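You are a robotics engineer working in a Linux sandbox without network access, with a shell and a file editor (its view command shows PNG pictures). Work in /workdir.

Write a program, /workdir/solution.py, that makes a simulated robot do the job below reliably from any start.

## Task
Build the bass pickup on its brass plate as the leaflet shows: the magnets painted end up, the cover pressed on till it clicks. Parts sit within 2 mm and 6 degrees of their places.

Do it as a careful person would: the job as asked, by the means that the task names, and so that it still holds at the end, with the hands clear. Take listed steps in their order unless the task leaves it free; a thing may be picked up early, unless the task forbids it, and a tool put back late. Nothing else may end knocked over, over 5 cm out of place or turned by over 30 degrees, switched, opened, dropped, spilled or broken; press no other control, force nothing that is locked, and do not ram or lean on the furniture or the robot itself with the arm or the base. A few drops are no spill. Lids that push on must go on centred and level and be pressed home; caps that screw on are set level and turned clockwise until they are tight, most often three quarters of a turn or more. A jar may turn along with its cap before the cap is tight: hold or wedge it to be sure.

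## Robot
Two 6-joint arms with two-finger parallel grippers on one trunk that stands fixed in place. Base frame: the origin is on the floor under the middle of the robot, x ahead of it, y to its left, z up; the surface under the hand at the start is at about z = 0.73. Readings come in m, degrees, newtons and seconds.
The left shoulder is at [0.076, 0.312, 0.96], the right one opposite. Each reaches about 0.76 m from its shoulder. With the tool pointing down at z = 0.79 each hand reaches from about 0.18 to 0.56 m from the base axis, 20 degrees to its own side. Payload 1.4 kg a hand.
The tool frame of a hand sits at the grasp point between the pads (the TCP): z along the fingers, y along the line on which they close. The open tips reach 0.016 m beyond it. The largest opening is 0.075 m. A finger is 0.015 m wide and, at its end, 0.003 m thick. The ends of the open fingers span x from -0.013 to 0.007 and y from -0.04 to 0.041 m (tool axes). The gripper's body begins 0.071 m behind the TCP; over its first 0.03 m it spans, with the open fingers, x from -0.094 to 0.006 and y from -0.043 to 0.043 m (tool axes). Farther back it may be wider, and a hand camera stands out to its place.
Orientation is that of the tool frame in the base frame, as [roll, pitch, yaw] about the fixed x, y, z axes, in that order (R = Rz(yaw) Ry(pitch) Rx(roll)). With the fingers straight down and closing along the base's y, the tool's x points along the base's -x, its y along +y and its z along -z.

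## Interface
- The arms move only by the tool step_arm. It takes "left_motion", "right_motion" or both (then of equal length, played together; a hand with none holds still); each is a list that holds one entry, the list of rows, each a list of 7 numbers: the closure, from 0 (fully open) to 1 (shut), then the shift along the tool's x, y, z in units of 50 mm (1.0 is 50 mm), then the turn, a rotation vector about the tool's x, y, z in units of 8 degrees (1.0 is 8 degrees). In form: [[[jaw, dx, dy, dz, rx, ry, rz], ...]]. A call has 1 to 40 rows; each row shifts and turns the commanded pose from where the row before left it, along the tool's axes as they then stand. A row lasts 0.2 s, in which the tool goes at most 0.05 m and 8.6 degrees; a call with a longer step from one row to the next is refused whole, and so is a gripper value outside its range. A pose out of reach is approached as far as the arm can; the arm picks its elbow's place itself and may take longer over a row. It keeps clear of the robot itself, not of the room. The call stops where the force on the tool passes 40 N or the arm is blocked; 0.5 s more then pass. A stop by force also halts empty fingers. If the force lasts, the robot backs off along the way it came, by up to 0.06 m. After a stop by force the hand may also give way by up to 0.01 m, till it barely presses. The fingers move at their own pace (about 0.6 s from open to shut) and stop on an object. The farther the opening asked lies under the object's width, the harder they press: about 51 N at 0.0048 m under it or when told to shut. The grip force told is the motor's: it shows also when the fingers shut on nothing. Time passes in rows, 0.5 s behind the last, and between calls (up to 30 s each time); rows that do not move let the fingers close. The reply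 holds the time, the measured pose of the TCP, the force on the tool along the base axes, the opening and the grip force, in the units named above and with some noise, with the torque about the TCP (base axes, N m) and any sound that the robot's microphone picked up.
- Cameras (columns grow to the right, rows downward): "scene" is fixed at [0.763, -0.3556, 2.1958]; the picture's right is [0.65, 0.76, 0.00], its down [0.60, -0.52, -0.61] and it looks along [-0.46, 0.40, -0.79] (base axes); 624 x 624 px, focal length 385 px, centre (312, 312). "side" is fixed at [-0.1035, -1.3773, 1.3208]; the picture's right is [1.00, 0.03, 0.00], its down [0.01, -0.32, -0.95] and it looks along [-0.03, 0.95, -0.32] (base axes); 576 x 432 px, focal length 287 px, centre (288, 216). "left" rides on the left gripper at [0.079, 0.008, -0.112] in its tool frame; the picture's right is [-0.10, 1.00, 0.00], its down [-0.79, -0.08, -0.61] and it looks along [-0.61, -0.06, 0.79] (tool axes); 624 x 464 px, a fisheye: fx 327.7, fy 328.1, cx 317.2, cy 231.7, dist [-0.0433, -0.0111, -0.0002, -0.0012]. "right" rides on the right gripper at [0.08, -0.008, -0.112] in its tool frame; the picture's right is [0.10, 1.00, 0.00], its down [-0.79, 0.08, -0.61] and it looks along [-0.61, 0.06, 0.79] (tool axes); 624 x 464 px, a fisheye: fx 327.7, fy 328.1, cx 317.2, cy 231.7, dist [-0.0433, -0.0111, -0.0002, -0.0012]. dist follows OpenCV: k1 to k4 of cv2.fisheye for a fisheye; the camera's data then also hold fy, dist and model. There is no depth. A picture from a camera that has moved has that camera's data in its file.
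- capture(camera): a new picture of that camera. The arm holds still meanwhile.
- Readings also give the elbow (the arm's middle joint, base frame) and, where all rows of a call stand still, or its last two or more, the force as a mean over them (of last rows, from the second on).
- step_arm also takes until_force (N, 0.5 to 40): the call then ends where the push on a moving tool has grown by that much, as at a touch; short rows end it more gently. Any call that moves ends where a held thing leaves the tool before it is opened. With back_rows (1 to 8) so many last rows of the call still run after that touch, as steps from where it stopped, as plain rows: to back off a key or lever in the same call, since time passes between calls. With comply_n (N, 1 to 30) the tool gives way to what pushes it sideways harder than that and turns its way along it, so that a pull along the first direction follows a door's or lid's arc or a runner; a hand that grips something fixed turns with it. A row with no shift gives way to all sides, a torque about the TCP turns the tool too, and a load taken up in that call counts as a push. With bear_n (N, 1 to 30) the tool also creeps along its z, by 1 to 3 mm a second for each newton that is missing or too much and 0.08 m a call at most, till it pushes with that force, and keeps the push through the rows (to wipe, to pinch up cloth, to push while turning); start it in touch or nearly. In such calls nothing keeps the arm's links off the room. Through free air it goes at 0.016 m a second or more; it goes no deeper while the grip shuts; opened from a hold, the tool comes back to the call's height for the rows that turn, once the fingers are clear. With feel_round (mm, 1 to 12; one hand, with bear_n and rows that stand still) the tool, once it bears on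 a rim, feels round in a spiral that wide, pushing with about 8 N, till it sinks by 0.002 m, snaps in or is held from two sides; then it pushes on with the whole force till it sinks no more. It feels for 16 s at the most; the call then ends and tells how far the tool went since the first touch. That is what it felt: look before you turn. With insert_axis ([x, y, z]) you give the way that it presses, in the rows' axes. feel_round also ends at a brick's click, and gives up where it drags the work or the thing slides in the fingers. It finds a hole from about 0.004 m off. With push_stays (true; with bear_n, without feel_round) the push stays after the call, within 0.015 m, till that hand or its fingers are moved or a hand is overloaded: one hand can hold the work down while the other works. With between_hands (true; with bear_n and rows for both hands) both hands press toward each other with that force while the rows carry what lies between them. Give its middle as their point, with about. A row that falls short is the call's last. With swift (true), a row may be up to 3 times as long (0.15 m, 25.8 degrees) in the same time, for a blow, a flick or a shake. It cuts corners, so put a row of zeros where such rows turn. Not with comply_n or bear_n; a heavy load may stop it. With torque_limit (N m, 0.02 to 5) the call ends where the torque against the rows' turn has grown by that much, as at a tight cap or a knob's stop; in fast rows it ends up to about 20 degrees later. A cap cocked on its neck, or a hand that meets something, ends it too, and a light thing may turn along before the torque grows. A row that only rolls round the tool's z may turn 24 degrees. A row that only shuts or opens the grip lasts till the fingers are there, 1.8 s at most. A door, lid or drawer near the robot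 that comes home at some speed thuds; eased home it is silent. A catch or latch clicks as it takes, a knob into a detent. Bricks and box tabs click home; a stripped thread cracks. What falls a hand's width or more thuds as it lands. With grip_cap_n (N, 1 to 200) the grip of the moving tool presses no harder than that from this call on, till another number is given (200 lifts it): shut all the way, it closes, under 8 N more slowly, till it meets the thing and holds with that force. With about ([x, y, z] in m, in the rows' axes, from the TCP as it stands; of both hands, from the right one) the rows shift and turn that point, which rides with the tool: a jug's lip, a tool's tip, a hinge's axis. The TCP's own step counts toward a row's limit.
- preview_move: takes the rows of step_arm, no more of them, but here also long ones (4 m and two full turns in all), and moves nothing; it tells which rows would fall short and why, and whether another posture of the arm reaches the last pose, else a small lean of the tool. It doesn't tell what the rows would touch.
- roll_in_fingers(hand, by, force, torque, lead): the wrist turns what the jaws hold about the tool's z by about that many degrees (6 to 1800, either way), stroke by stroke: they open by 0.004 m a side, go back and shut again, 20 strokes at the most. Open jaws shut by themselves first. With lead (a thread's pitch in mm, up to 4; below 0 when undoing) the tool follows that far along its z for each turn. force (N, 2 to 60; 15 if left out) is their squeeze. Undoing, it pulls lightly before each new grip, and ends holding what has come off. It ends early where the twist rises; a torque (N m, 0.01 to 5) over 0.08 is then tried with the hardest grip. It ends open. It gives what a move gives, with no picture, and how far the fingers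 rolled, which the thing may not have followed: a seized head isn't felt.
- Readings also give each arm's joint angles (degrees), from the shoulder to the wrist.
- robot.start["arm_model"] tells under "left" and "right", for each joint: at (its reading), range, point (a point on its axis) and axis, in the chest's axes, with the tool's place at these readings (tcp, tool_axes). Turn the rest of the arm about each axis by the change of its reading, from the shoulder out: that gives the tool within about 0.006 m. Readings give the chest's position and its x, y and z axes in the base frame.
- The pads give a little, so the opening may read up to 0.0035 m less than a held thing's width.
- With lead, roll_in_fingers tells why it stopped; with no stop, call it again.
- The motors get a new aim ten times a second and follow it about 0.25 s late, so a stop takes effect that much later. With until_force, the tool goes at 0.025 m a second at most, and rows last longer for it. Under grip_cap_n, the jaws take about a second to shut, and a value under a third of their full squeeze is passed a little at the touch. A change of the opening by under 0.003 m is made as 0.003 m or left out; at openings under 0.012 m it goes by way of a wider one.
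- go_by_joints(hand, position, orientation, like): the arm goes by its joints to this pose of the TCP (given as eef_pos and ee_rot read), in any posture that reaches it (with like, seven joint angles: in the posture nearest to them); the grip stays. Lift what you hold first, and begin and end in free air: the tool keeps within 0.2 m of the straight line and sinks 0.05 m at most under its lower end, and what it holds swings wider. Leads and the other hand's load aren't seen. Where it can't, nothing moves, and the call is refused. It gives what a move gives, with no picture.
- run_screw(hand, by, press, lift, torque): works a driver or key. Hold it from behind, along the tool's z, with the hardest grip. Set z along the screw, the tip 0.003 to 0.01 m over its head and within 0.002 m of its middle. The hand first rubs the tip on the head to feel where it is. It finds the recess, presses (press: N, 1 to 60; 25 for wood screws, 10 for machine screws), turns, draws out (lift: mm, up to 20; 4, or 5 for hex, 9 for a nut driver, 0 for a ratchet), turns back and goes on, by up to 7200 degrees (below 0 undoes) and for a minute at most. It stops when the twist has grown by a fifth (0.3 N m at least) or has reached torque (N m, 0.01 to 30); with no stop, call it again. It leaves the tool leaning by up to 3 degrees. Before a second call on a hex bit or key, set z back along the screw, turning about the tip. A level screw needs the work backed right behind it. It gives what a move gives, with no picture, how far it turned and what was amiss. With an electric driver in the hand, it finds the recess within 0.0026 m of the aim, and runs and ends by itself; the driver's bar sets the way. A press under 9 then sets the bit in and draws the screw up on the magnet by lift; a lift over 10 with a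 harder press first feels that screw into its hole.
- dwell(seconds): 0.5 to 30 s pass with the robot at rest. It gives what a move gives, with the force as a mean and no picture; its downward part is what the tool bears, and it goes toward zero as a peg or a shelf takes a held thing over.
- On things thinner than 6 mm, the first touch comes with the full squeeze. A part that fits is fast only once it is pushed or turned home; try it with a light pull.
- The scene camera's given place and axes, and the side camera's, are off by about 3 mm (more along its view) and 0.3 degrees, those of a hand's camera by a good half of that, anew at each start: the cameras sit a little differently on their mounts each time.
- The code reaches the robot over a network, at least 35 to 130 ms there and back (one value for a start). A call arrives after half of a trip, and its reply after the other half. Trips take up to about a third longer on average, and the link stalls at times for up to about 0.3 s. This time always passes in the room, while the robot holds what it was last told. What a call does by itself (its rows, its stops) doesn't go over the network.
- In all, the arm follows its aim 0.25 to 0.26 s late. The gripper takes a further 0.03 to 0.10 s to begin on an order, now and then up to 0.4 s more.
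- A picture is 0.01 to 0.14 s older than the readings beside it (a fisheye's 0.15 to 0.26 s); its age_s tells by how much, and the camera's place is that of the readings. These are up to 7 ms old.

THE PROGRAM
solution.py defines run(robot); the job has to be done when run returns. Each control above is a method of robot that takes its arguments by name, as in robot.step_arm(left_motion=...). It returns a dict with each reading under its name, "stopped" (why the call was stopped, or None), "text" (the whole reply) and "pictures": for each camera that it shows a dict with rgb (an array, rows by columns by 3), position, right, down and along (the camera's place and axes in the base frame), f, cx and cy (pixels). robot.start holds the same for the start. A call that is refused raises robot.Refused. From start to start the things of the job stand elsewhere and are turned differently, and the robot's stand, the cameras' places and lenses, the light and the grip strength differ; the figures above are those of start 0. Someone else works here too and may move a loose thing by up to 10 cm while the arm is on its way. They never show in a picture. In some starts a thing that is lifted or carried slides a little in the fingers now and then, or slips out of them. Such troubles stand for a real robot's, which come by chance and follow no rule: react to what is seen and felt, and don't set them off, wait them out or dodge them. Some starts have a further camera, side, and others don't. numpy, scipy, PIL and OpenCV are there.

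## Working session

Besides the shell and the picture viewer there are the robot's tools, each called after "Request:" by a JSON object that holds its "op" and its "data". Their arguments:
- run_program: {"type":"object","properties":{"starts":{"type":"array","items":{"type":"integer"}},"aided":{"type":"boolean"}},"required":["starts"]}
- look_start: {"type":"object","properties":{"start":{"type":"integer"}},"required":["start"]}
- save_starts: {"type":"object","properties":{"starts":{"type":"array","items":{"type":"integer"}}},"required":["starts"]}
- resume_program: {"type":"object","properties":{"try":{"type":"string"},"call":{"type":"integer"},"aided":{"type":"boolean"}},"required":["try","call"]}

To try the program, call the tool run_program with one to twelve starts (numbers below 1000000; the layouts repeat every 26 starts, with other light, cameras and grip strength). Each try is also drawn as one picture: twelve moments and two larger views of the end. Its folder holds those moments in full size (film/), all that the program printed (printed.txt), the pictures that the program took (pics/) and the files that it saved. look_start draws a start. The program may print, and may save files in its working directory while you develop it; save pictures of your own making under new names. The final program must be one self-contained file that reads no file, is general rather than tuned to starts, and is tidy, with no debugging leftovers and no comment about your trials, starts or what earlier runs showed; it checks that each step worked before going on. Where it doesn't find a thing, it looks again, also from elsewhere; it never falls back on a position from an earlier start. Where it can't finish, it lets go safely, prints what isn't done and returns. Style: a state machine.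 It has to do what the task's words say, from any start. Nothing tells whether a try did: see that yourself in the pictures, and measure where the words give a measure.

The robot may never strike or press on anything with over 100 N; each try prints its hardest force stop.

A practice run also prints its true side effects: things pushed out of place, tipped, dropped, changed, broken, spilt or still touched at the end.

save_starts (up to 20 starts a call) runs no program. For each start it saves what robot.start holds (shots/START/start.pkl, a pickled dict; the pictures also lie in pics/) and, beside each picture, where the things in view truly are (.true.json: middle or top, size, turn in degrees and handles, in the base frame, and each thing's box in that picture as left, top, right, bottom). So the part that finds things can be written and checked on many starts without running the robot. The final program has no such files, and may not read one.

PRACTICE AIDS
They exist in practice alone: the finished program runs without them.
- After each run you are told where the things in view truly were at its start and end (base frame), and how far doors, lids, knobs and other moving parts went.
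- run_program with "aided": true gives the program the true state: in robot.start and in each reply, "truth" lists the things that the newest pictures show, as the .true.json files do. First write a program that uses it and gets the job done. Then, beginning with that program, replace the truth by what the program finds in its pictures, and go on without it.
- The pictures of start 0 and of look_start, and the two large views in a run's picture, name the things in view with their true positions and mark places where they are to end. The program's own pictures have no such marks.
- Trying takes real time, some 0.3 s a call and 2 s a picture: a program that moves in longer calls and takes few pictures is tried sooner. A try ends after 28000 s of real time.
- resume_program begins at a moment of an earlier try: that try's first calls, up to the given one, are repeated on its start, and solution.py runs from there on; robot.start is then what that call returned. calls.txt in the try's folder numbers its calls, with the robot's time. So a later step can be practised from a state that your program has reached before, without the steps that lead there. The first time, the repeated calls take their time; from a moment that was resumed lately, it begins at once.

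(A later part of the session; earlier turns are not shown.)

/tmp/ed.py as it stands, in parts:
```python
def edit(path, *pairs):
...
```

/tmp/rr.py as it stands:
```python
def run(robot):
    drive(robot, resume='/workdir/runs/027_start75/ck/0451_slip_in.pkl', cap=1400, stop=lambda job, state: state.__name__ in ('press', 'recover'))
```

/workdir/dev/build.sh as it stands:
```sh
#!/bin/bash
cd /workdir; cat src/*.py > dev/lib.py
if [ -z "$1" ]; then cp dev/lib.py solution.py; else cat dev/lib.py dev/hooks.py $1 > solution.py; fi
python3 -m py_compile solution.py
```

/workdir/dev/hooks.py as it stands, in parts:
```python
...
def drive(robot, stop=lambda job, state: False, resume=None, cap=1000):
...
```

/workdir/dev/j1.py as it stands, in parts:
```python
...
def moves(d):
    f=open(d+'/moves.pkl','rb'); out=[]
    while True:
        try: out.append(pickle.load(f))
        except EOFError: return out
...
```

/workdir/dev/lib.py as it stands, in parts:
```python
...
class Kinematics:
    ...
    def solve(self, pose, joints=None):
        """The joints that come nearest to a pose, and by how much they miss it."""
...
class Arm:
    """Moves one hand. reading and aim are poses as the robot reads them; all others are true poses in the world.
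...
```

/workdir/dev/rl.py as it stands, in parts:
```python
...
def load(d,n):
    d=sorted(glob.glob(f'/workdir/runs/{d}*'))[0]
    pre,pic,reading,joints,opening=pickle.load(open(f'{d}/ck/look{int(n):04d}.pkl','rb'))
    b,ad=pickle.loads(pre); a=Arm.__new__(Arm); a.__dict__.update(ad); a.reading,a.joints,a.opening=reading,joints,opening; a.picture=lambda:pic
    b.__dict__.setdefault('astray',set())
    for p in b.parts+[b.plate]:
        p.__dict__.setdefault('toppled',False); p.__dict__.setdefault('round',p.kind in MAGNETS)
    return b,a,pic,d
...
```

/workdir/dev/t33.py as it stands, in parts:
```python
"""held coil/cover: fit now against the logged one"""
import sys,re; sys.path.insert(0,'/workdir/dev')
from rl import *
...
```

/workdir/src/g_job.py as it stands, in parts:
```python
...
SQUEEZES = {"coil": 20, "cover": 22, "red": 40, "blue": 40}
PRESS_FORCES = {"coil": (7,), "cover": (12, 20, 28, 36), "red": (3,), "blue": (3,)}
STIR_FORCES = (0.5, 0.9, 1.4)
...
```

```bash
cd /workdir; cat src/d_arm.py; tail -n 215 runs/038_start198/calls.txt | awk '{printf "%s:%s:%s  ", $1,$2,substr($4,1,1)} END{print ""}'
```

```text
def rows_through(poses, pace):
    """Poses that lead from the first of these through the others, by so many millimetres or degrees a row."""
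    rows = []
    for start, end in zip(poses, poses[1:]):
        change = difference(end, start)
        count = int(max(norm(change[:3]) / pace, norm(change[3:]) / min(pace, 7.5))) + 1
        rows += [displaced(start, change * (i + 1) / count) for i in range(count)]
    return rows


def gap_to_leaflet(points, foot):
    return foot + (points[:, 2] - TABLE) * np.tan(np.radians(LEAFLET_LEAN)) - points[:, 0]


class Kinematics:
    """The arm's six turning joints, from the model in the start readings."""

    JOINTS = [0, 1, 3, 4, 5, 6]

    def __init__(self, start, side):
        model = start["arm_model"][side]
        chest = frame(np.array(start["chest position"]) * 1000, np.array(start["chest axes"]).T)
        self.rest = np.array(model["at"])[self.JOINTS]
        self.low, self.high = np.array(model["range"])[self.JOINTS].T
        self.points = place(chest, np.array(model["point"])[self.JOINTS] * 1000)
        axes = np.array(model["axis"])[self.JOINTS] @ chest[:3, :3].T
        self.axes = axes / norm(axes, axis=1)[:, None]
        self.tool = chest @ frame(np.array(model["tcp"]) * 1000, from_rotvec(to_rotvec(np.array(model["tool_axes"]).T)))

    def forward(self, joints):
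        """The tool's pose, and how it shifts and turns for a degree of each joint."""
        rotation, shift = np.eye(3), np.zeros(3)
        points, axes = np.empty((6, 3)), np.empty((6, 3))
        for i in range(6):
            points[i], axes[i] = rotation @ self.points[i] + shift, rotation @ self.axes[i]
            rotation = rotation @ turn(self.axes[i], joints[i] - self.rest[i])
            shift = points[i] - rotation @ self.points[i]
        pose = frame(shift, rotation) @ self.tool
        return pose, np.vstack([np.radians(np.cross(axes, pose[:3, 3] - points)).T, axes.T])

    def solve(self, pose, joints=None):
        """The joints that come nearest to a pose, and by how much they miss it."""
        if joints is None:
            outward, way = pose[:2, 3] - self.points[0, :2], np.sign(self.axes[0, 2])
            bearing = np.degrees(np.arctan2(outward[1], outward[0]))
            roll = np.clip(wrapped(bearing - yaw_of(pose)), -110, 110)
            joints = np.array([way * bearing, 50, 70, 50, 90, way * roll])
        scale = np.array([1, 1, 1, 3.5, 3.5, 3.5])
        for _ in range(20):
            reached, jacobian = self.forward(joints)
            miss, jacobian = difference(pose, reached) * scale, jacobian * scale[:, None]
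            if norm(miss) < 0.05:
                break
            step = jacobian.T @ np.linalg.solve(jacobian @ jacobian.T + 0.003 * np.eye(6), miss)
            joints = np.clip(joints + step * min(1, 25 / np.abs(step).max()), self.low, self.high)
        return joints, norm(miss)

    def slack(self, joints):
        """Degrees left to the nearest joint limit; the straight elbow counts as nearer."""
        return min((joints - self.low).min(), (self.high - joints).min(), (joints[2] - 32) / 2)


class ReadingError:
    """Learns from pictures how far the tool truly is from its reading (a Gaussian process over postures)."""

    def __init__(self, kinematics):
        self.kinematics = kinematics
        self.postures, self.traits, self.errors = [], [], []
        self.covariance = np.zeros((0, 0))
        self.weights = np.zeros(0)

    def traits_of(self, joints):
        pose, jacobian = self.kinematics.forward(joints)
        shifts, turns, zero = jacobian[:3], jacobian[3:], np.zeros((3, 6))
        frames = np.hstack([np.eye(3), pose[:3, :3]])
        return np.block([[1.5 * shifts, 1.0 * shifts, zero, frames * (20, 20, 8, 6, 6, 6), zero],
                         [1.5 * turns, zero, 2.0 * turns, zero, frames * (0.5, 0.5, 4, 1, 1, 1)]])

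    def kinship(self, joints, traits):
        gaps = ((np.array(self.postures) - joints) ** 2).sum(1)
        local = np.exp(-gaps / (2 * 60 ** 2)) + 0.05 * np.exp(-gaps / (2 * 12 ** 2))
        return traits @ np.vstack(self.traits).T + np.kron(local, np.diag([9, 9, 9, 0.3, 0.3, 0.3]))

    def learn(self, joints, error, doubt):
        traits = self.traits_of(joints)
        self.postures.append(joints)
        self.traits.append(traits)
        self.errors.append(error)
        rows = self.kinship(joints, traits)
        rows[:, -6:] += np.diag(np.array([1, 1, 1, 0.3, 0.3, 0.3]) * doubt) ** 2
        self.covariance = np.vstack([np.hstack([self.covariance, rows[:, :-6].T]), rows])
        if len(self.errors) > 70:
            del self.postures[0], self.traits[0], self.errors[0]
            self.covariance = self.covariance[6:, 6:]
        self.weights = np.linalg.solve(self.covariance, np.concatenate(self.errors))

    def at(self, joints):
        return self.kinship(joints, self.traits_of(joints)) @ self.weights if self.errors else np.zeros(6)


class Arm:
    """Moves one hand. reading and aim are poses as the robot reads them; all others are true poses in the world.

    The joints are soft and sticky, so the tool stops short of its aim. That lead of the aim repeats
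    well if the tool always comes by the same path, which is what descend and note_lead are for.
    """

    def __init__(self, robot, side):
        self.robot, self.side = robot, side
        self.flank = 1 if side == "left" else -1
        self.kinematics = Kinematics(robot.start, side)
        self.start_afresh(np.eye(4))
        self.load, self.load_in_hand = None, None
        self.heard_click = False
        self.take_readings(robot.start)
        self.aim, self.leads = self.reading, []
        self.closure = 0.0
        self.mount = inv(self.reading) @ self.camera_pose(robot.start["pictures"][side])

    def start_afresh(self, world):
        """Takes this as the world's pose in the base frame, and forgets what was learnt about the readings."""
        self.world, self.error = world, ReadingError(self.kinematics)
        self.last_miss, self.last_fit = np.zeros(6), (np.zeros(6), 1.0)

    @staticmethod
    def camera_pose(picture):
        axes = np.array([picture["right"], picture["down"], picture["along"]]).T
        return frame(np.array(picture["position"]) * 1000, from_rotvec(to_rotvec(axes)))

    def take_readings(self, reply):
        self.reading = frame(np.array(reply[self.side + "_eef_pos"]) * 1000,
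                             Rotation.from_euler("xyz", reply[self.side + "_ee_rot"], degrees=True).as_matrix())
        self.joints = np.array(reply[self.side + "_joint angles"])[Kinematics.JOINTS]
        self.opening = reply[self.side + "_opening"] * 1000
        self.force = np.array(reply[self.side + "_force"])
        sounds = " ".join(line for line in reply["text"].splitlines() if "heard" in line)
        self.heard_click |= "snap" in sounds or "click" in sounds

    @property
    def pose(self):
        return inv(self.world) @ displaced(self.reading, self.error.at(self.joints) + self.last_miss)

    def saw_itself_at(self, pose, doubt):
        error = difference(self.world @ pose, self.reading)
        self.error.learn(self.joints, error, doubt)
        self.last_miss = error - self.error.at(self.joints)

    def reading_for(self, pose):
        """What the robot will read when the tool truly is at this pose."""
        true, joints = self.world @ pose, self.joints
        near = norm(true[:3, 3] - self.reading[:3, 3]) < 60 and norm(difference(true, self.reading)[3:]) < 25
        for _ in range(2):
            joints = self.kinematics.solve(displaced(true, -self.error.at(joints)), joints if near else None)[0]
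        return displaced(true, -self.error.at(joints) - self.last_miss * near)

    def slack(self, pose, heights=(0,)):
        """The least slack of the joints at these heights above a pose; 0 where it is out of reach."""
        true = self.world @ pose
        joints, miss = self.kinematics.solve(true)
        reading, least = displaced(true, -self.error.at(joints)), np.inf
        for height in heights:
            if miss < 60:
                joints, miss = self.kinematics.solve(raised(reading, height), joints)
            if miss > 0.5:
                return 0.0
            least = min(least, self.kinematics.slack(joints) + height / 15)
        return least

    def outward_at(self, pose):
        """The level direction away from the shoulder."""
        outward = (pose[:3, 3] - place(inv(self.world), self.kinematics.points[0])) * (1, 1, 0)
        return outward / norm(outward)

    def play(self, aims, **options):
        """Runs through these commanded poses, a row each."""
        for first in range(0, len(aims), 40):
            rows, commanded = [], self.aim
            for aim in aims[first:first + 40]:
                step = inv(commanded) @ aim
                row = np.round(np.r_[step[:3, 3] / 50, to_rotvec(step[:3, :3]) / 8], 3)
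                commanded = commanded @ frame(row[:3] * 50, from_rotvec(row[3:] * 8))
                rows.append([float(self.closure)] + row.tolist())
            reply = self.robot.step_arm(**{self.side + "_motion": [rows]}, **options)
            self.take_readings(reply)
            if reply["stopped"] or "out of reach" in reply["text"]:
                self.aim, self.leads = self.reading, []
                raise Setback(reply["stopped"] or "a pose was out of reach")
            self.aim = commanded

    def aim_at(self, *aims, pace):
        self.play(rows_through([self.aim, *aims], pace))

    def swing_to(self, aim, leaflet=np.inf):
        """Goes the way that the joints would, without dipping between the two ends or nearing the leaflet."""
        lead, self.leads = difference(self.aim, self.reading), []
        if norm(lead[:3]) > 12 or norm(lead[3:]) > 3.5:
            self.aim = self.reading
        points = np.vstack([HAND_EDGES, *both_fingers(PAD_END, self.opening)])
        if self.load:
            points = np.vstack([points, place(self.load_in_hand, self.load.outline)])
        start, end = self.kinematics.solve(self.aim, self.joints)[0], self.kinematics.solve(aim)[0]
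        steps = max(norm(aim[:3, 3] - self.aim[:3, 3]) / 30, np.abs(end - start).max() / 6)
        count = int(steps * (1.5 if self.load else 1)) + 2
        shares = np.linspace(0, 1, count + 1)
        poses, lows, gaps = [], [], []
        for joints in start + np.outer(shares, end - start):
            poses.append(self.kinematics.forward(joints)[0])
            true = place(inv(self.world) @ displaced(poses[-1], self.error.at(joints)), points)
            lows.append(true[:, 2].min())
            gaps.append(min(gap_to_leaflet(true, leaflet).min(), 30))
        lifts = lows[0] + shares * (lows[-1] - lows[0]) - lows
        retreats = np.maximum(gaps[0] + shares * (gaps[-1] - gaps[0]) - gaps, 0)
        way = [frame((-retreat, 0, lift)) @ pose for pose, lift, retreat in zip(poses, lifts, retreats)]
        self.aim_at(*way[1:-1], aim, pace=40)

    def go(self, pose, pace):
        """Moves by as much as a pose is away. Friction or a touch may keep the tool short of it."""
        self.aim_at(displaced(self.aim, difference(self.reading_for(pose), self.reading)), pace=pace)

    def note_lead(self):
        self.leads = self.leads[-2:] + [difference(self.aim, self.reading)]

    def aim_for(self, pose, force=None):
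        """The aim with which a descent ends at this pose, and with which the fingertips then push by this force."""
        aim = displaced(self.reading_for(pose), np.mean(self.leads or [difference(self.aim, self.reading)], 0))
        if force is None:
            return aim
        joints = self.kinematics.solve(aim, self.joints)[0]
        jacobian, force = self.kinematics.forward(joints)[1], self.world[:3, :3] @ force
        torques = np.degrees(force @ jacobian[:3]) + np.cross(aim[:3, :3] @ GRIP_POINT, force) @ jacobian[3:]
        return self.kinematics.forward(joints + np.degrees(torques / 1000 / JOINT_STIFFNESS))[0]

    def descend(self, pose, height, aside=0.0):
        """Goes up and round to this height over a pose, coming across from the robot's side, and then down to it."""
        aim, up = self.aim_for(pose), Z if self.load else self.world[:3, :3] @ way_out(pose)
        over, across = frame(height * up) @ aim, np.cross(Z, aim[:3, 3] - self.kinematics.points[0])
        beside = frame(-8 * self.flank * across / norm(across) - aside * X) @ over
        clear = frame(max(over[2, 3] + 6 - self.aim[2, 3], 0) * up) @ self.aim
        way_round = rows_through([self.aim, clear, raised(beside, 10), beside, over, over], 9)
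        self.play(way_round + rows_through([over, aim], 3))

    def set_opening(self, opening, **options):
        self.closure = round(1 - opening / FULL_OPENING, 3)
        self.play([self.aim], **options)

    def grips(self, part):
        return any(-3.5 < self.opening - width < 1.5 for width in part.size[:1 + part.toppled])

    def picture(self):
        self.take_readings(self.robot.dwell(seconds=0.5))
        return self.robot.capture(camera=self.side)["pictures"][self.side]

    def calibrate_camera(self):
        """Finds from the fingers' outlines how the camera sits on the hand."""
        view = View(self.picture(), self.mount)
        fit = view.fit(np.eye(4), finger_edges(self.opening), (8, 5, 3, 2, 2), (3, 3, 3, 0.02, 0.02, 0.02))
        if fit.share > 0.6:
            self.mount = inv(fit.pose) @ self.mount
        return fit.share > 0.6



361:542.7:s  362:543.8:d  363:543.9:c  364:547.5:s  365:548.6:d  366:548.8:c  367:551.4:s  368:555.9:s  369:557.0:d  370:557.1:c  371:558.1:s  372:559.7:s  373:560.8:d  374:560.9:c  375:564.5:s  376:567.5:s  377:571.6:s  378:572.7:d  379:572.8:c  380:575.5:s  381:576.6:d  382:576.7:c  383:579.5:s  384:583.0:s  385:586.1:s  386:587.1:s  387:588.1:s  388:593.9:s  389:595.1:s  390:596.2:d  391:596.3:c  392:599.4:s  393:600.5:d  394:600.6:c  395:603.7:s  396:604.8:d  397:604.9:c  398:606.6:s  399:607.7:d  400:607.8:c  401:609.5:s  402:610.8:s  403:611.9:d  404:612.0:c  405:613.1:s  406:614.2:d  407:614.3:c  408:617.2:s  409:618.3:d  410:618.4:c  411:621.2:s  412:625.5:s  413:626.6:d  414:626.7:c  415:629.9:s  416:631.0:d  417:631.1:c  418:632.2:s  419:633.8:s  420:634.9:d  421:635.0:c  422:638.7:s  423:643.6:s  424:647.4:s  425:649.4:s  426:650.5:d  427:650.6:c  428:654.1:s  429:655.2:d  430:655.5:c  431:658.3:s  432:661.5:s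  433:664.5:s  434:665.5:s  435:666.5:s  436:668.4:s  437:672.3:s  438:677.1:s  439:678.1:s  440:679.2:d  441:679.3:c  442:682.4:s  443:683.5:d  444:683.6:c  445:686.7:s  446:687.8:d  447:687.9:c  448:689.8:s  449:690.9:d  450:691.0:c  451:692.7:s  452:694.0:s  453:695.1:d  454:695.2:c  455:696.4:s  456:697.5:d  457:697.7:c  458:700.6:s  459:701.7:d  460:701.8:c  461:704.5:s  462:708.9:s  463:710.0:d  464:710.1:c  465:711.2:s  466:712.8:s  467:713.9:d  468:714.0:c  469:717.6:s  470:722.2:s  471:726.0:s  472:727.3:d  473:727.4:c  474:730.3:s  475:731.4:d  476:731.5:c  477:734.3:s  478:738.0:s  479:741.3:s  480:742.4:s  481:743.5:s  482:749.1:s  483:750.4:s  484:751.5:d  485:751.6:c  486:754.6:s  487:755.7:d  488:755.9:c  489:759.2:s  490:760.3:d  491:760.4:c  492:762.2:s  493:763.3:d  494:763.5:c  495:765.2:s  496:766.4:s  497:767.5:d  498:767.6:c  499:768.7:s  500:769.8:d  501:769.9:c  502:772.8:s  503:774.0:d  504:774.1:c  505:776.7:s  506:780.9:s  507:782.0:d  508:782.2:c  509:783.3:s  510:784.9:s  511:786.0:d  512:786.1:c  513:789.8:s  514:794.6:s  515:798.4:s  516:799.3:s  517:800.4:d  518:800.5:c  519:804.0:s  520:805.1:d  521:805.2:c  522:808.2:s  523:811.9:s  524:815.0:s  525:816.0:s  526:817.0:s  527:819.0:s  528:822.8:s  529:827.9:s  530:828.9:s  531:830.0:d  532:830.2:c  533:833.4:s  534:834.5:d  535:834.6:c  536:837.7:s  537:838.8:d  538:838.9:c  539:840.5:s  540:841.7:d  541:841.8:c  542:843.5:s  543:844.7:s  544:845.8:d  545:845.9:c  546:847.0:s  547:848.1:d  548:848.2:c  549:851.1:s  550:852.2:d  551:852.3:c  552:855.1:s  553:859.4:s  554:860.5:d  555:860.6:c  556:862.0:s  557:863.6:s  558:864.8:d  559:864.9:c  560:868.7:s  561:870.0:s  562:874.0:s  563:875.1:d  564:875.2:c  565:878.1:s  566:879.2:d  567:879.3:c  568:882.2:s  569:885.5:s  570:887.9:s  571:890.8:s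  572:891.8:s  573:892.8:s  574:893.9:s  575:898.7:s  
```

```bash
cd /workdir; grep -n "def plan_touch" -A28 src/f_plan.py; cat dev/res.sh; cat dev/r15.py; cat dev/hooks.py | head -80
```

```text
89:    def plan_touch(self, part, point=(0, 0, 0)):
90-        """The cost of putting the shut fingertips on a point of a part's top face, and that move or None."""
91-        least, best, spot = np.inf, None, frame(place(part.pose, point))
92-        for pitch, arm, yaw in itertools.product(sorted(PITCHES, key=abs), self.arms, range(-180, 180, 15)):
93-            cost, tool = abs(pitch) / 2 + self.dislike(arm, pitch), spot @ grip_at(yaw, pitch, 0)
94-            gap = self.bench.gap_to(hand_points(tool, 0), but=part) if cost < least else 0
95-            if gap > 1:
96-                cost += 15 / gap + self.strain(arm, tool)
97-                if cost < least:
98-                    least, best = cost, Move(arm, part, None, pitch, inv(part.pose) @ tool)
99-        return least, best
100-
101-    def plan_drag(self, part):
102-        """A move that draws a toppled coil over by an edge, or a coil or cover toward the arm by an end, or None."""
103-        least, best = np.inf, None
104-        for point in np.outer((1, -1), 5 * X if part.toppled else 30 * Y):
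105-            cost, move = self.plan_touch(part, point)
106-            if not move:
107-                continue
108-            outward = move.arm.outward_at(part.pose)
109-            ways = [turn(Z, angle) @ (-40 * outward) for angle in (0, 35, -35, 70, -70)]
110-            drawn = place(part.pose, point + box_corners((-8, 8), (-40, 0, 40) if part.toppled else (-10, 10), [-7]))
111-            for way in [part.pose[:3, :3] @ (5 * point)] if part.toppled else ways:
112-                total = cost + way @ outward / 2 - 20 * min(self.bench.gap_to(drawn + way, but=part), 2)
113-                if total < least:
114-                    least, best, move.way = total, move, way
115-        return best
116-
117-    def dislike(self, arm, pitch):
#!/bin/bash
# res.sh devfile RUN CALL STATE [seed]
cd /workdir; f=$(ls /workdir/runs/$2/ck/$(printf %04d $3)_$4.pkl) || exit 1
sed "s#'RESUME'#'$f'#; s#'SEED'#'${5:-0}'#" $1 > /tmp/rr.py; dev/build.sh /tmp/rr.py
def run(robot):
    drive(robot, resume='RESUME', cap=1400, stop=lambda job, state: state.__name__ in ('press', 'recover'))


# ---- dev hooks
import pickle as _pk, time as _time, os as _os, traceback as _tb
np.set_printoptions(precision=2, suppress=True, linewidth=200)
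SEEN = {}; _F = open('log.txt', 'w'); _os.makedirs('ov', exist_ok=True); _os.makedirs('ck', exist_ok=True)
def say(*a): print(*a, file=_F, flush=True)
class Counted:
    def __init__(s, r): s.r = r; s.n = 0; s.start = r.start; s.Refused = r.Refused; s.truth = r.start.get('truth'); s.t = 0
    def __getattr__(s, k):
        if k.startswith('__'): raise AttributeError(k)
        def f(**kw):
            s.n += 1; r = getattr(s.r, k)(**kw); s.truth = r.get('truth', s.truth); s.t = r.get('time', s.t)
            odd = [l for l in r['text'].split('\n') if l and not l.startswith(('time', 'left_', 'right_', 'chest', 'truth', 'left joints', 'right joints', 'stops so far')) and 'allow a turn' not in l and k != 'capture']
            if odd or r.get('stopped'): say('   TEXT', s.n, r.get('stopped'), odd)
            return r
        return f
def nm(p): return p.kind + '~' * getattr(p, 'toppled', 0) + '(%.1f %.1f %.1f y%.1f t%.1f)' % (*p.pose[:3, 3], yaw_of(p.pose), tilt_of(p.pose))
_fit = View.fit
def _fit2(self, pose, edges, *a, **k):
    f = _fit(self, pose, edges, *a, **k)
    self.__dict__.setdefault('fits', []).append((next((n for n, e in PART_EDGES.items() if e is edges), 'board' if edges is BOARD_EDGES else 'held' if len(edges) < 20 else '?'), f))
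    return f
View.fit = _fit2
_picture = Arm.picture
def _pic(self):
    self.last_picture = _picture(self); return self.last_picture
Arm.picture = _pic
def overlay(bench, view, rgb, name):
    im = cv2.resize(rgb[..., ::-1], None, fx=2, fy=2, interpolation=cv2.INTER_CUBIC)
    for pose, e, c in [(np.eye(4), BOARD_EDGES, (255, 255, 0))] + [(p.pose, PART_EDGES[p.kind], (0, 255, 0)) for p in [bench.plate] + bench.parts]:
        px = view.pixels(place(pose, e[:, :3]))
        for q in px[view.is_clear(view.blind, px)]: cv2.circle(im, tuple(int(v) for v in np.round((q * 2 + .5) * 4)), 3, c, -1, cv2.LINE_AA, 2)
    cv2.imwrite(name, im[::-1, ::-1], [1, 88])
_look = Bench.look
def _look2(self, arm):
    before = arm.pose; n0 = list(self.parts)
    pre = _pk.dumps((self, {k: v for k, v in arm.__dict__.items() if k not in ('robot', 'last_picture')}))
    v = _look(self, arm); n = arm.robot.n
    _pk.dump((pre, arm.last_picture, arm.reading, arm.joints, arm.opening), open('ck/look%04d.pkl' % n, 'wb'))
    last = {}
    for k, f in v.fits: last.setdefault(k, []).append('%d/%d' % (f.met, f.shown))
    say(' look', n, arm.side[0], 'ok' if v.located else 'LOST', 'corr', difference(arm.pose, before), 'op %.1f' % arm.opening, ' '.join(k + ':' + ','.join(x if len(x) < 4 else x[:1] + ['..%d..' % len(x)] + x[-1:]) for k, x in last.items() if k != '?'),
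        ('load ' + nm(arm.load) + ' ' + str(arm.load_in_hand[:3, 3]) ) if arm.load else '', ['GONE ' + nm(p) for p in n0 if p not in self.parts] or '')
    if getattr(arm, 'wanted', None) is not None:
        g = frame(GRIP_POINT); say('  MISS', difference(arm.pose @ g, arm.wanted @ g), 'lead', difference(arm.aim, arm.reading)[:3]); arm.wanted = None
    for t in (arm.robot.truth or []) if hasattr(arm.robot, 'truth') else []:
        if 'cover' in t['name'] or 'board' in t['name'] and 'kit' in t['name']:
            c = np.array(t['centre']) * 1000; o = SEEN.get(t['name'])
            if o is not None and norm(c - o) > 1.9 and not (arm.load and arm.load.kind == 'cover'): say('  TRUTH moved', t['name'], o, c)
            if o is None or norm(c - o) > 1.9: SEEN[t['name']] = c
    overlay(self, v, arm.last_picture['rgb'], 'ov/%04d.jpg' % n)
    return v
Bench.look = _look2
_desc = Arm.descend
def _desc2(self, pose, *a, **k):
    self.wanted = pose; _desc(self, pose, *a, **k)
Arm.descend = _desc2
_take = Arm.take_readings
_M = open('moves.pkl', 'wb')
def _take2(self, reply):
    _take(self, reply)
    if hasattr(self, 'aim'): _pk.dump(('move', self.side, self.robot.n, reply['time'], self.aim, self.reading, self.joints, self.force, self.opening, None), _M); _M.flush()
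Arm.take_readings = _take2
_saw = Arm.saw_itself_at
def _saw2(self, pose, doubt):
    _pk.dump(('saw', self.side, self.robot.n, self.robot.t, pose, self.reading, self.joints, self.world, doubt, self.load and self.load.kind), _M); _saw(self, pose, doubt)
Arm.saw_itself_at = _saw2
_offset = Bench.offset
def _offset2(self, part, goal):
    r = _offset(self, part, goal)
    if part in self.parts: say('  OFF', part.kind, np.array(r), (part.pose - self.pose_of(goal))[:3, 3], 't%.1f' % tilt_of(part.pose))
    return r
Bench.offset = _offset2
_aim = Arm.aim_at
def _aim2(self, *aims, pace):
    self.wanted = None; _aim(self, *aims, pace=pace)
    if abs(self.force[2]) > 7: say('  FORCE', self.robot.n, self.force, difference(self.aim, self.reading))
Arm.aim_at = _aim2
_acc = Bench.account_for
```

```bash
cd /workdir; grep -n "JOINT_STIFFNESS" src/*.py | head -3; sed -n 80,140p dev/hooks.py; for f in $(grep -l "STATE.*press" runs/0[23]*/log.txt); do echo "== $f"; awk '/STATE.*press/{p=1} p&&/FORCE|TEXT/{print substr($0,1,170)}' $f | tail -n 4; done 2>/dev/null | tail -n 120
```

```text
src/a_geometry.py:49:JOINT_STIFFNESS = np.array([80, 80, 80, 10, 10, 10])  # N m per radian
src/d_arm.py:231:        return self.kinematics.forward(joints + np.degrees(torques / 1000 / JOINT_STIFFNESS))[0]
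_acc = Bench.account_for
def _acc2(self, *patches):
    m = _acc(self, *patches)
    if m: say('  STRAY', nm(m), '*' if m.seat else '', 'middle', m.middle)
    return m
Bench.account_for = _acc2
_bp = between_pads
def between_pads(in_hand, hold):
    r = _bp(in_hand, hold); say('  DEPTH %.1f of %.1f' % (depth_of(inv(r)), depth_of(hold))); return r
def describe(m):
    if m.goal is None: return '%s %s pitch %.0f at %s way %s' % (m.arm.side, nm(m.part), m.pitch, (m.part.pose @ m.hold)[:3, 3], m.way)
    return '%s %s pitch %.0f open %.0f spin %.0f way %s %s' % (m.arm.side, nm(m.part), m.pitch, m.opening, m.spin, m.way, '' if isinstance(m.goal, Seat) else 'STAGE %s%s' % (m.goal[:2, 3], ' UP' * int(m.stands_up)))
def drive(robot, stop=lambda job, state: False, resume=None, cap=1000):
    robot = Counted(robot)
    if resume:
        job, name, robot.n, seats = _pk.load(open(resume, 'rb')); SEATS[:] = seats
        job.robot = robot
        for a in job.arms: a.robot = robot; a.flank = 1 if a.side == 'left' else -1
        job.bench.__dict__.setdefault('astray', set()); job.planner.picks = {}
        for p in job.bench.parts + [job.bench.plate]: p.__dict__.setdefault('toppled', False); p.__dict__.setdefault('round', p.kind in MAGNETS)
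        if job.move and not hasattr(job.move, 'to_seat'): job.move.to_seat = isinstance(job.move.goal, Seat); job.move.stands_up = False
        state = getattr(job, name)
    else:
        job = Job(robot); state = job.get_ready
    try:
        while state and not stop(job, state) and robot.t < cap:
            job.robot = None; job.trouble = str(job.trouble)
            for a in job.arms: a.robot = None; a.last_picture = None
            _pk.dump((job, state.__name__, robot.n, SEATS), open('ck/%04d_%s.pkl' % (robot.n, state.__name__), 'wb'))
            job.robot = robot
            for a in job.arms: a.robot = robot
            say('STATE', robot.n, 't%.0f' % robot.t, state.__name__, describe(job.move) if state.__name__ in ('approach', 'drag') else ('!! %s %s' % (job.setbacks, job.trouble)) if state.__name__ in ('recover', 'finish') else '')
            if state.__name__ in ('choose', 'finish'): say('  parts', *[nm(p) + ('*' if p.seat else '') for p in [job.bench.plate] + job.bench.parts if p.kind not in MAGNETS], 'leaflet', job.bench.leaflet, 'magnets', sum(p.kind in MAGNETS for p in job.bench.parts))
            state = job.step(state)
    except Exception:
        say(_tb.format_exc()); print(_tb.format_exc()[-400:])
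    return job
import sys as _sys, types as _ty
_m = _ty.ModuleType('lib'); _m.__dict__.update(globals()); _sys.modules['lib'] = _m
for _c in (Job, Arm, Bench, Part, Seat, Move, Planner, Kinematics, ReadingError): _c.__module__ = 'lib'
== runs/020_start27/log.txt
  FORCE 394 [-0.7 -0.7 11.7] [-33.3   27.11 -51.02   6.38   8.2    0.23]
   TEXT 395 None ['heard: snap']
  FORCE 395 [-0.8  0.3 19. ] [-59.74  45.09 -76.05  10.07  13.62   0.26]
== runs/020_start40/log.txt
  FORCE 585 [-1.2  0.2 11.5] [-53.52  28.4  -62.62   6.46  11.83   0.12]
  FORCE 586 [ 0.2 -0.7 18.8] [-89.49  46.9  -89.84  10.3   19.13   0.15]
   TEXT 587 stopped in row 9 (left hand): the arm was blocked (hand on something outside); the commanded pose is now the measured one ['heard: snap', 'stopped in row 9 (l
== runs/020_start42/log.txt
  FORCE 409 [ 0.8  0.1 11. ] [-50.54  35.43 -63.     7.76  11.87   0.16]
   TEXT 410 stopped in row 10 (left hand): the arm was blocked (hand on something outside); the commanded pose is now the measured one ['heard: snap', 'stopped in row 10 
== runs/020_start9/log.txt
  FORCE 389 [-0.1  0.5 10.7] [-27.92 -10.26 -37.99  -1.19   6.19  -0.33]
  FORCE 390 [ 1.5  0.7 18.3] [-46.72 -15.85 -60.18  -2.05  10.48  -0.51]
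   TEXT 391 None ['heard: snap']
  FORCE 391 [ 2.2  2.1 24.8] [-65.82 -22.16 -78.13  -2.56  14.04  -0.99]
== runs/025_start55/log.txt
  FORCE 375 [-0.1 -0.2 11.3] [-20.65  -7.71 -36.76  -0.69   6.17  -0.17]
   TEXT 376 None ['heard: snap']
  FORCE 376 [ 0.1 -0.2 18.6] [-38.62 -11.72 -59.5   -0.7   10.16  -0.31]
== runs/025_start56/log.txt
  FORCE 391 [-1.2 -0.3 13.7] [-28.69  14.18 -46.82   2.48   7.32   0.57]
  FORCE 392 [-1.  -0.5 21.1] [-50.23  22.96 -72.16   3.47  12.1    0.89]
   TEXT 393 None ['heard: snap']
  FORCE 393 [ 0.6 -1.2 28.1] [-71.63  31.93 -93.03   4.49  16.57   1.48]
== runs/025_start57/log.txt
   TEXT 397 None ['heard: snap']
  FORCE 397 [-1.4 -0.2 12. ] [-26.26   8.13 -37.74   0.81   6.59   0.2 ]
== runs/025_start60/log.txt
  FORCE 378 [-0.6 -0.3 11.7] [-27.25 -14.16 -45.68  -1.7    6.95  -0.08]
  FORCE 379 [-1.3 -0.4 19.7] [-47.44 -21.58 -71.49  -2.32  11.35  -0.49]
   TEXT 380 None ['heard: snap']
  FORCE 380 [-0.9  0.3 27.3] [-66.66 -28.7  -93.55  -3.13  15.24  -0.93]
== runs/025_start62/log.txt
  FORCE 389 [-1.1 -0.9 13.2] [-27.18  -6.34 -40.24  -0.23   5.66  -0.23]
   TEXT 390 None ['heard: snap']
  FORCE 390 [-0.2 -1.2 18.9] [-43.07  -8.58 -63.57  -0.05   9.03  -0.33]
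== runs/025_start63/log.txt
  FORCE 378 [ 0.2 -0.5 12.5] [-51.66  31.45 -67.9    7.91  11.54   0.44]
   TEXT 379 stopped in row 10 (left hand): the arm was blocked (hand on something outside); the commanded pose is now the measured one ['heard: snap', 'stopped in row 10 
== runs/025_start64/log.txt
  FORCE 392 [-2.   1.8 12.8] [-32.46  19.4  -45.79   4.36   7.65   0.  ]
   TEXT 393 None ['heard: snap']
  FORCE 393 [-1.3  1.4 21.3] [-55.42  34.25 -68.94   7.07  12.43   0.26]
== runs/025_start65/log.txt
  FORCE 384 [ 0.2  0.4 13. ] [-31.64 -14.96 -36.84  -4.93   5.43   0.16]
   TEXT 385 None ['heard: snap']
  FORCE 385 [ 1.4  0.  19.7] [-48.43 -26.92 -59.06  -8.12   8.47   0.24]
== runs/025_start67/log.txt
   TEXT 371 None ['heard: snap']
  FORCE 371 [ 1.1 -0.7 11.7] [-47.8   29.84 -63.3    7.69  11.     0.36]
== runs/025_start69/log.txt
  FORCE 437 [-0.5 -0.3 11.6] [-48.73 -32.9  -66.27  -7.43  11.3   -0.22]
   TEXT 438 stopped in row 10 (right hand): the arm was blocked (hand on something outside); the commanded pose is now the measured one ['heard: snap', 'stopped in row 10
== runs/025_start70/log.txt
  FORCE 403 [ 0.9 -0.4 12.7] [-40.53  29.64 -47.99   6.63   8.73   0.33]
  FORCE 404 [ 0.1 -0.8 19.2] [-66.68  47.68 -73.99  10.65  14.21   0.29]
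   TEXT 405 None ['heard: snap']
  FORCE 405 [ 1.3 -1.1 26.3] [-93.59  68.28 -93.26  14.4   19.25   0.27]
== runs/025_start71/log.txt
   TEXT 407 None ['heard: snap']
  FORCE 407 [-0.5  0.8 12.5] [-28.23 -16.96 -42.45  -3.75   6.49  -0.17]
== runs/027_start52/log.txt
  FORCE 594 [ 0.1 -0.2 12.4] [-44.02 -27.43 -53.52  -5.86   9.92  -0.13]
  FORCE 595 [ 1.9  1.  19.7] [-73.57 -44.18 -79.07  -9.32  15.96  -0.32]
   TEXT 596 None ['heard: snap']
  FORCE 596 [ 2.4  1.6 25.5] [-105.95  -62.69 -100.    -12.79   22.53   -0.34]
== runs/027_start73/log.txt
   TEXT 443 None ['heard: snap']
  FORCE 443 [-1.3  1.1 12.5] [-25.61  -4.56 -43.43  -0.99   5.94  -0.41]
== runs/027_start74/log.txt
  FORCE 467 [-0.2 -0.6 12.8] [-49.05  27.49 -62.87   7.57  11.33   0.27]
   TEXT 468 stopped in row 9 (left hand): the arm was blocked (hand on something outside); the commanded pose is now the measured one ['heard: snap', 'stopped in row 9 (l
== runs/027_start75/log.txt
  FORCE 495 [ 1.8 -1.  12. ] [-24.43  14.5  -45.53   5.77   5.6   -0.38]
   TEXT 496 None ['heard: snap']
  FORCE 496 [ 0.3 -0.6 19.4] [-42.18  29.75 -70.52   9.49   8.74  -0.6 ]
== runs/027_start76/log.txt
  FORCE 434 [-0.2  0.9 12.5] [-29.72  17.4  -44.36   3.89   7.08   0.17]
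   TEXT 435 None ['heard: snap']
  FORCE 435 [-0.8  0.5 20.6] [-52.26  28.82 -68.15   6.36  11.75   0.07]
== runs/027_start77/log.txt
  FORCE 493 [-0.7  0.5 13.8] [-37.87 -28.15 -53.68  -6.13   8.39  -0.19]
  FORCE 494 [ 0.4  0.  20.7] [-63.49 -46.63 -79.65 -10.18  14.06  -0.18]
   TEXT 495 None ['heard: snap']
  FORCE 495 [ 0.3  0.7 26.7] [-89.43 -65.73 -97.67 -13.78  19.05  -0.34]
== runs/029_start74/log.txt
== runs/030_start74/log.txt
  FORCE 510 [ 0.  -0.4 12.7] [-49.29 -32.16 -64.89  -7.17  11.05   0.07]
   TEXT 511 None ['heard: snap']
  FORCE 511 [-1.2  0.3 19.5] [-82.59 -53.61 -93.84 -11.32  17.8    0.17]
```

```bash
cd /workdir; for r in 025_start63 025_start69 027_start74 020_start40 030_start74; do ls runs/$r/ck 2>/dev/null | grep press; done; cat dev/r1.py
python3 - <<'E'
import sys; sys.path.insert(0,'/workdir/dev'); from ed import edit
edit('/workdir/src/g_job.py', ('"cover": (12, 20, 28, 36)', '"cover": range(6, 37, 5)'))
E
cat > dev/r16.py <<'E'
_take3 = Arm.take_readings
def _take4(self, reply):
    _take3(self, reply)
    self.heard_click = False
Arm.take_readings = _take4
def run(robot):
    drive(robot, resume='RESUME', cap=1400, stop=lambda job, state: state.__name__ in ('recover', 'finish'))
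    print(''.join(l for l in open('log.txt') if 'FORCE' in l or 'TEXT' in l or 'TRUTH' in l))
E
```

```text
0367_press.pkl
0427_press.pkl
0456_press.pkl
0575_press.pkl
0456_press.pkl
0499_press.pkl
def run(robot):
    drive(robot, cap=1500)
```

```bash
cd /workdir; dev/res.sh dev/r16.py 025_start63 367 press; tail -n 12 solution.py
```

```text
    return job
import sys as _sys, types as _ty
_m = _ty.ModuleType('lib'); _m.__dict__.update(globals()); _sys.modules['lib'] = _m
for _c in (Job, Arm, Bench, Part, Seat, Move, Planner, Kinematics, ReadingError): _c.__module__ = 'lib'
_take3 = Arm.take_readings
def _take4(self, reply):
    _take3(self, reply)
    self.heard_click = False
Arm.take_readings = _take4
def run(robot):
    drive(robot, resume='/workdir/runs/025_start63/ck/0367_press.pkl', cap=1400, stop=lambda job, state: state.__name__ in ('recover', 'finish'))
    print(''.join(l for l in open('log.txt') if 'FORCE' in l or 'TEXT' in l or 'TRUTH' in l))
```

Request:
{"op": "resume_program", "data": {"try": "025_start63", "call": 367, "aided": true}}

```text
start 63: the program ran to its end; ended at 598 s after 14 calls; force stops 0; side effects: wj pickup cover is still touched; picture: runs/039_start63/film.png
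truly, at the start (base frame, m): wound coil middle [0.449, 0.131, 0.744], turned -108.0 degrees; wound coil middle [0.588, -0.166, 0.746], turned 70.0 degrees; red pole magnet middle [0.526, 0.115, 0.749], turned -90.0 degrees; black pickup cover middle [0.482, -0.197, 0.747], turned 105.0 degrees; brass pickup plate middle [0.55, 0.0, 0.743], turned -90.0 degrees; pickup kit board middle [0.55, 0.0, 0.738], turned -90.0 degrees
truly, at the end (base frame, m): wound coil middle [0.56, 0.001, 0.749], turned 90.0 degrees; blue pole magnet middle [0.537, 0.03, 0.751], turned -108.0 degrees; red pole magnet middle [0.537, 0.011, 0.752], turned -107.0 degrees; red pole magnet middle [0.559, -0.008, 0.752], turned -96.0 degrees; blue pole magnet middle [0.56, 0.03, 0.751], turned -94.0 degrees; blue pole magnet middle [0.537, -0.027, 0.751], turned -90.0 degrees; red pole magnet middle [0.537, -0.008, 0.752], turned -88.0 degrees; red pole magnet middle [0.56, 0.011, 0.752], turned -90.0 degrees; blue pole magnet middle [0.56, -0.027, 0.751], turned -95.0 degrees; black pickup cover middle [0.549, 0.001, 0.75], turned -91.0 degrees; brass pickup plate middle [0.549, 0.001, 0.743], turned -90.0 degrees; pickup kit board middle [0.548, 0.002, 0.738], turned -90.0 degrees; pickup leaflet middle [0.83, 0.095, 0.863], turned -82.0 degrees; red scrap dish middle [0.555, -0.048, 0.39], turned -90.0 degrees; horn driver magnet middle [0.56, 0.17, 0.42], turned -90.0 degrees; driver repair board middle [0.555, 0.17, 0.378], turned -90.0 degrees
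Setback: stopped in row 7 (left hand): the arm was blocked (hand on something outside); the commanded pose is now the measured one.
  FORCE 378 [ 1.3 -1.   8. ] [-26.14  15.07 -38.93   4.26   6.07   0.42]
  FORCE 379 [-0.2 -0.4 11. ] [-47.33  29.3  -62.81   7.29  10.85   0.51]
  FORCE 380 [ 2.3 -2.3 16.2] [-69.46  43.04 -83.59  10.1   15.03   0.5 ]
   TEXT 381 stopped in row 7 (left hand): the arm was blocked (hand on something outside); the commanded pose is now the measured one ['heard: snap', 'stopped in row 7 (left hand): the arm was blocked (hand on something outside); the commanded pose is now the measured one']
```

```bash
cd /workdir; cat dev/rl.py | head -30; cat > /tmp/je.py <<'E'
import sys,glob,pickle,re
sys.path.insert(0,'/workdir/dev')
import lib; from lib import *
np.set_printoptions(precision=1,suppress=True,linewidth=200)
for d in sorted(glob.glob('/workdir/runs/02[05-7]_*')+glob.glob('/workdir/runs/03[09]_*')):
    try: log=open(d+'/log.txt').read()
    except: continue
    if 'snap' not in log: continue
    ck=sorted(glob.glob(d+'/ck/*_press.pkl'))
    if not ck: continue
    try: job=pickle.load(open(ck[-1],'rb'))[0]
    except Exception as e: continue
    kin={a.side:a.kinematics for a in job.arms}
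    f=open(d+'/moves.pkl','rb'); M=[]
    while True:
        try: M.append(pickle.load(f))
        except EOFError: break
    M=[m for m in M if m[0]=='move']
    n0=int(ck[-1].split('/')[-1][:4])
    out=[]
    for a,b in zip(M,M[1:]):
        if a[2]>n0 and a[7][2]>7 and a[2]!=b[2]:
            aim=b[4]; j=kin[a[1]].solve(aim,a[6])[0]; j0=kin[a[1]].solve(a[5],a[6])[0]
            out.append('   %d F%.1f q%s err%s'%(a[2],a[7][2],a[6],j-j0))
    print(d.split('/')[-1],'BLOCKED' if 'blocked' in log[log.rfind('press'):] else ''); print('\n'.join(out[-2:]))
E
python3 /tmp/je.py
```

```text
"""replay looks offline"""
import sys,pickle,glob,time,os; sys.path.insert(0,'/workdir/dev')
import lib
from lib import *
np.set_printoptions(precision=2,suppress=True,linewidth=200)
_h=open('/workdir/dev/hooks.py').read()
exec(_h[_h.index('def nm('):_h.index('_picture = Arm')]); exec(_h[_h.index('def overlay'):_h.index('_look = Bench')])
def load(d,n):
    d=sorted(glob.glob(f'/workdir/runs/{d}*'))[0]
    pre,pic,reading,joints,opening=pickle.load(open(f'{d}/ck/look{int(n):04d}.pkl','rb'))
    b,ad=pickle.loads(pre); a=Arm.__new__(Arm); a.__dict__.update(ad); a.reading,a.joints,a.opening=reading,joints,opening; a.picture=lambda:pic
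    b.__dict__.setdefault('astray',set())
    for p in b.parts+[b.plate]:
        p.__dict__.setdefault('toppled',False); p.__dict__.setdefault('round',p.kind in MAGNETS)
    return b,a,pic,d
def looks(d): return [int(f[-8:-4]) for f in sorted(glob.glob(sorted(glob.glob(f'/workdir/runs/{d}*'))[0]+'/ck/look*.pkl'))]
if __name__=='__main__':
    for n in sys.argv[2:] or looks(sys.argv[1]):
        b,a,pic,d=load(sys.argv[1],n); before=a.pose; n0=list(b.parts); t=time.time()
        v=b.look(a); last={}
        for k,f in v.fits: last.setdefault(k,[]).append('%d/%d'%(f.met,f.shown))
        print(n,a.side[0],v.located,difference(a.pose,before),' '.join(k+':'+','.join(x if len(x)<4 else x[:1]+['..%d..'%len(x)]+x[-1:]) for k,x in last.items() if k!='?'),['GONE '+nm(p) for p in n0 if p not in b.parts] or '',nm(a.load) if a.load else '','%.1fs'%(time.time()-t))
        overlay(b,v,pic['rgb'],f'{d}/ov/{int(n):04d}.jpg')
020_start27 
   394 F11.7 q[34.4 57.8 65.7 35.1 90.8  4.1] err[-0.2  5.2  1.1  4.   0.6 -0.1]
   395 F19.0 q[34.4 58.1 65.6 35.3 90.7  4.1] err[-0.2  7.8  2.7  6.4  0.6 -0.1]
020_start40 BLOCKED
   585 F11.5 q[27.  54.2 74.7 21.5 88.9 -2.3] err[ 0.   5.   3.1  5.4  0.4 -0. ]
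   586 F18.8 q[27.  54.4 74.8 21.7 88.8 -2.4] err[0.  7.8 4.6 9.3 0.5 0. ]
020_start42 BLOCKED
   409 F11.0 q[32.4 57.2 68.9 21.4 90.  -0.9] err[-0.3  4.6  2.8  6.8  0.1 -0.2]
020_start9 
   390 F18.3 q[ 29.7  58.3  64.7  51.6  88.  -58.8] err[-0.1  5.6  4.3  0.2 -3.4  0.4]
   391 F24.8 q[ 29.7  59.2  64.3  52.   87.8 -59. ] err[-0.1  7.4  6.2 -0.2 -4.7  0.7]
025_start55 
   375 F11.3 q[ 29.9  59.1  63.3  56.1  90.  -73. ] err[-0.4  4.4  0.3  1.  -2.4 -0.3]
   376 F18.6 q[ 29.9  59.6  63.   56.1  89.9 -72.9] err[-0.5  6.6  1.8  0.8 -4.4 -0.4]
025_start56 
   392 F21.1 q[  34.6   61.3   59.5   58.3   88.8 -101.7] err[-0.3  7.1  3.4  1.4 -4.   0.3]
   393 F28.1 q[  34.6   61.6   59.9   58.3   88.6 -101.7] err[-0.3  9.6  4.5  2.1 -5.8  0.4]
025_start57 
   397 F12.0 q[  28.9   57.9   66.3   58.4   89.4 -107.1] err[-0.2  3.8  1.7  0.6 -2.5 -0.3]
025_start60 
   379 F19.7 q[  34.    64.8   52.8   64.    88.5 -103.5] err[-0.5  6.1  5.2 -0.5 -4.3 -0.6]
   380 F27.3 q[  34.1   65.2   52.8   64.4   88.4 -103.5] err[-0.5  8.7  6.3 -0.5 -5.8 -0.6]
025_start62 
   389 F13.2 q[ 29.4  62.2  57.5  61.2  89.9 -75.3] err[ 0.   2.5  4.8 -2.3 -2.6  0.1]
   390 F18.9 q[ 29.3  62.6  57.2  61.4  89.7 -75.4] err[ 0.1  4.8  6.3 -3.2 -4.4  0. ]
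025_start63 BLOCKED
   378 F12.5 q[33.  58.9 64.9 24.7 91.4 -1.2] err[0.3 5.3 2.7 6.  0.6 0.6]
025_start64 
   392 F12.8 q[29.6 55.3 70.7 36.6 90.4 -2.4] err[-0.1  4.8  1.6  2.4 -0.  -0.1]
   393 F21.3 q[29.8 55.5 70.7 36.7 90.2 -2.4] err[-0.3  7.3  3.2  3.8 -0.  -0. ]
025_start65 
   384 F13.0 q[ 19.2  55.8  70.1  55.3  89.9 107.3] err[0.6 2.5 4.1 0.2 2.8 0.7]
   385 F19.7 q[ 19.1  56.1  70.1  55.3  89.8 107.2] err[0.6 4.8 5.5 0.4 4.8 0.9]
025_start67 
   371 F11.7 q[32.  59.2 64.8 26.1 90.2  4.3] err[0.3 5.4 1.7 6.3 0.9 0.3]
025_start69 BLOCKED
   437 F11.6 q[31.9 59.7 63.8 26.1 89.2  1.6] err[-0.1  5.2  2.6  5.6  0.4 -0.1]
025_start70 
   404 F19.2 q[35.2 57.5 65.9 34.5 88.4 -9.7] err[0.1 6.4 4.9 6.5 0.6 0.3]
   405 F26.3 q[35.4 58.4 65.2 35.3 88.1 -9.5] err[0.  8.4 7.3 8.4 0.6 0.2]
025_start71 
   407 F12.5 q[27.9 57.4 66.9 41.5 88.4  0.9] err[-0.1  4.3  1.9  1.2  0.3 -0. ]
027_start52 
   595 F19.7 q[27.4 59.4 63.  34.2 88.7  4.4] err[-0.3  6.5  5.2  6.7  0.9 -0.2]
   596 F25.5 q[27.6 59.7 63.3 33.8 88.9  4.3] err[-0.5  9.2  6.7 10.   1.  -0.3]
027_start73 
   443 F12.5 q[ 29.9  61.5  58.9  56.8  90.2 -61.9] err[ 0.3  4.3  2.  -0.7 -2.1  0.7]
027_start74 BLOCKED
   467 F12.8 q[31.3 59.6 63.9 26.9 88.5  1.1] err[0.4 5.7 1.1 6.8 0.8 0.4]
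027_start75 
   495 F12.0 q[ 24.1  61.   59.6  58.3  88.8 101.3] err[ 0.6  5.4 -0.2  2.3  2.9  0.4]
   496 F19.4 q[ 24.1  61.5  59.4  58.5  88.9 101.3] err[0.6 7.7 1.6 2.6 5.  0.5]
027_start76 
   434 F12.5 q[28.6 57.  67.7 39.8 89.8 -1.9] err[-0.1  4.7  1.5  1.9  0.   0. ]
   435 F20.6 q[28.6 57.  68.2 39.5 89.8 -1.9] err[-0.1  7.5  2.6  3.3 -0.   0. ]
027_start77 
   494 F20.7 q[35.9 58.2 65.1 35.3 92.1  5.7] err[-0.1  7.6  3.9  5.9  0.   0.1]
   495 F26.7 q[35.9 58.8 65.1 35.5 92.   5.7] err[-0.1  9.9  5.5  8.2  0.   0.2]
030_start74 
   510 F12.7 q[32.4 62.1 59.1 30.3 91.4  1.3] err[-0.   4.8  3.5  4.9  0.1 -0.2]
   511 F19.5 q[32.5 62.4 59.3 30.7 91.4  1.5] err[-0.1  7.5  5.5  8.1 -0.1 -0.3]
039_start63 BLOCKED
   379 F11.0 q[33.1 58.7 65.3 24.3 91.8 -1.1] err[0.2 4.9 2.3 5.9 0.4 0.6]
   380 F16.2 q[33.1 59.1 64.6 25.4 91.5 -1.1] err[0.3 6.4 4.2 7.5 0.5 0.7]
```

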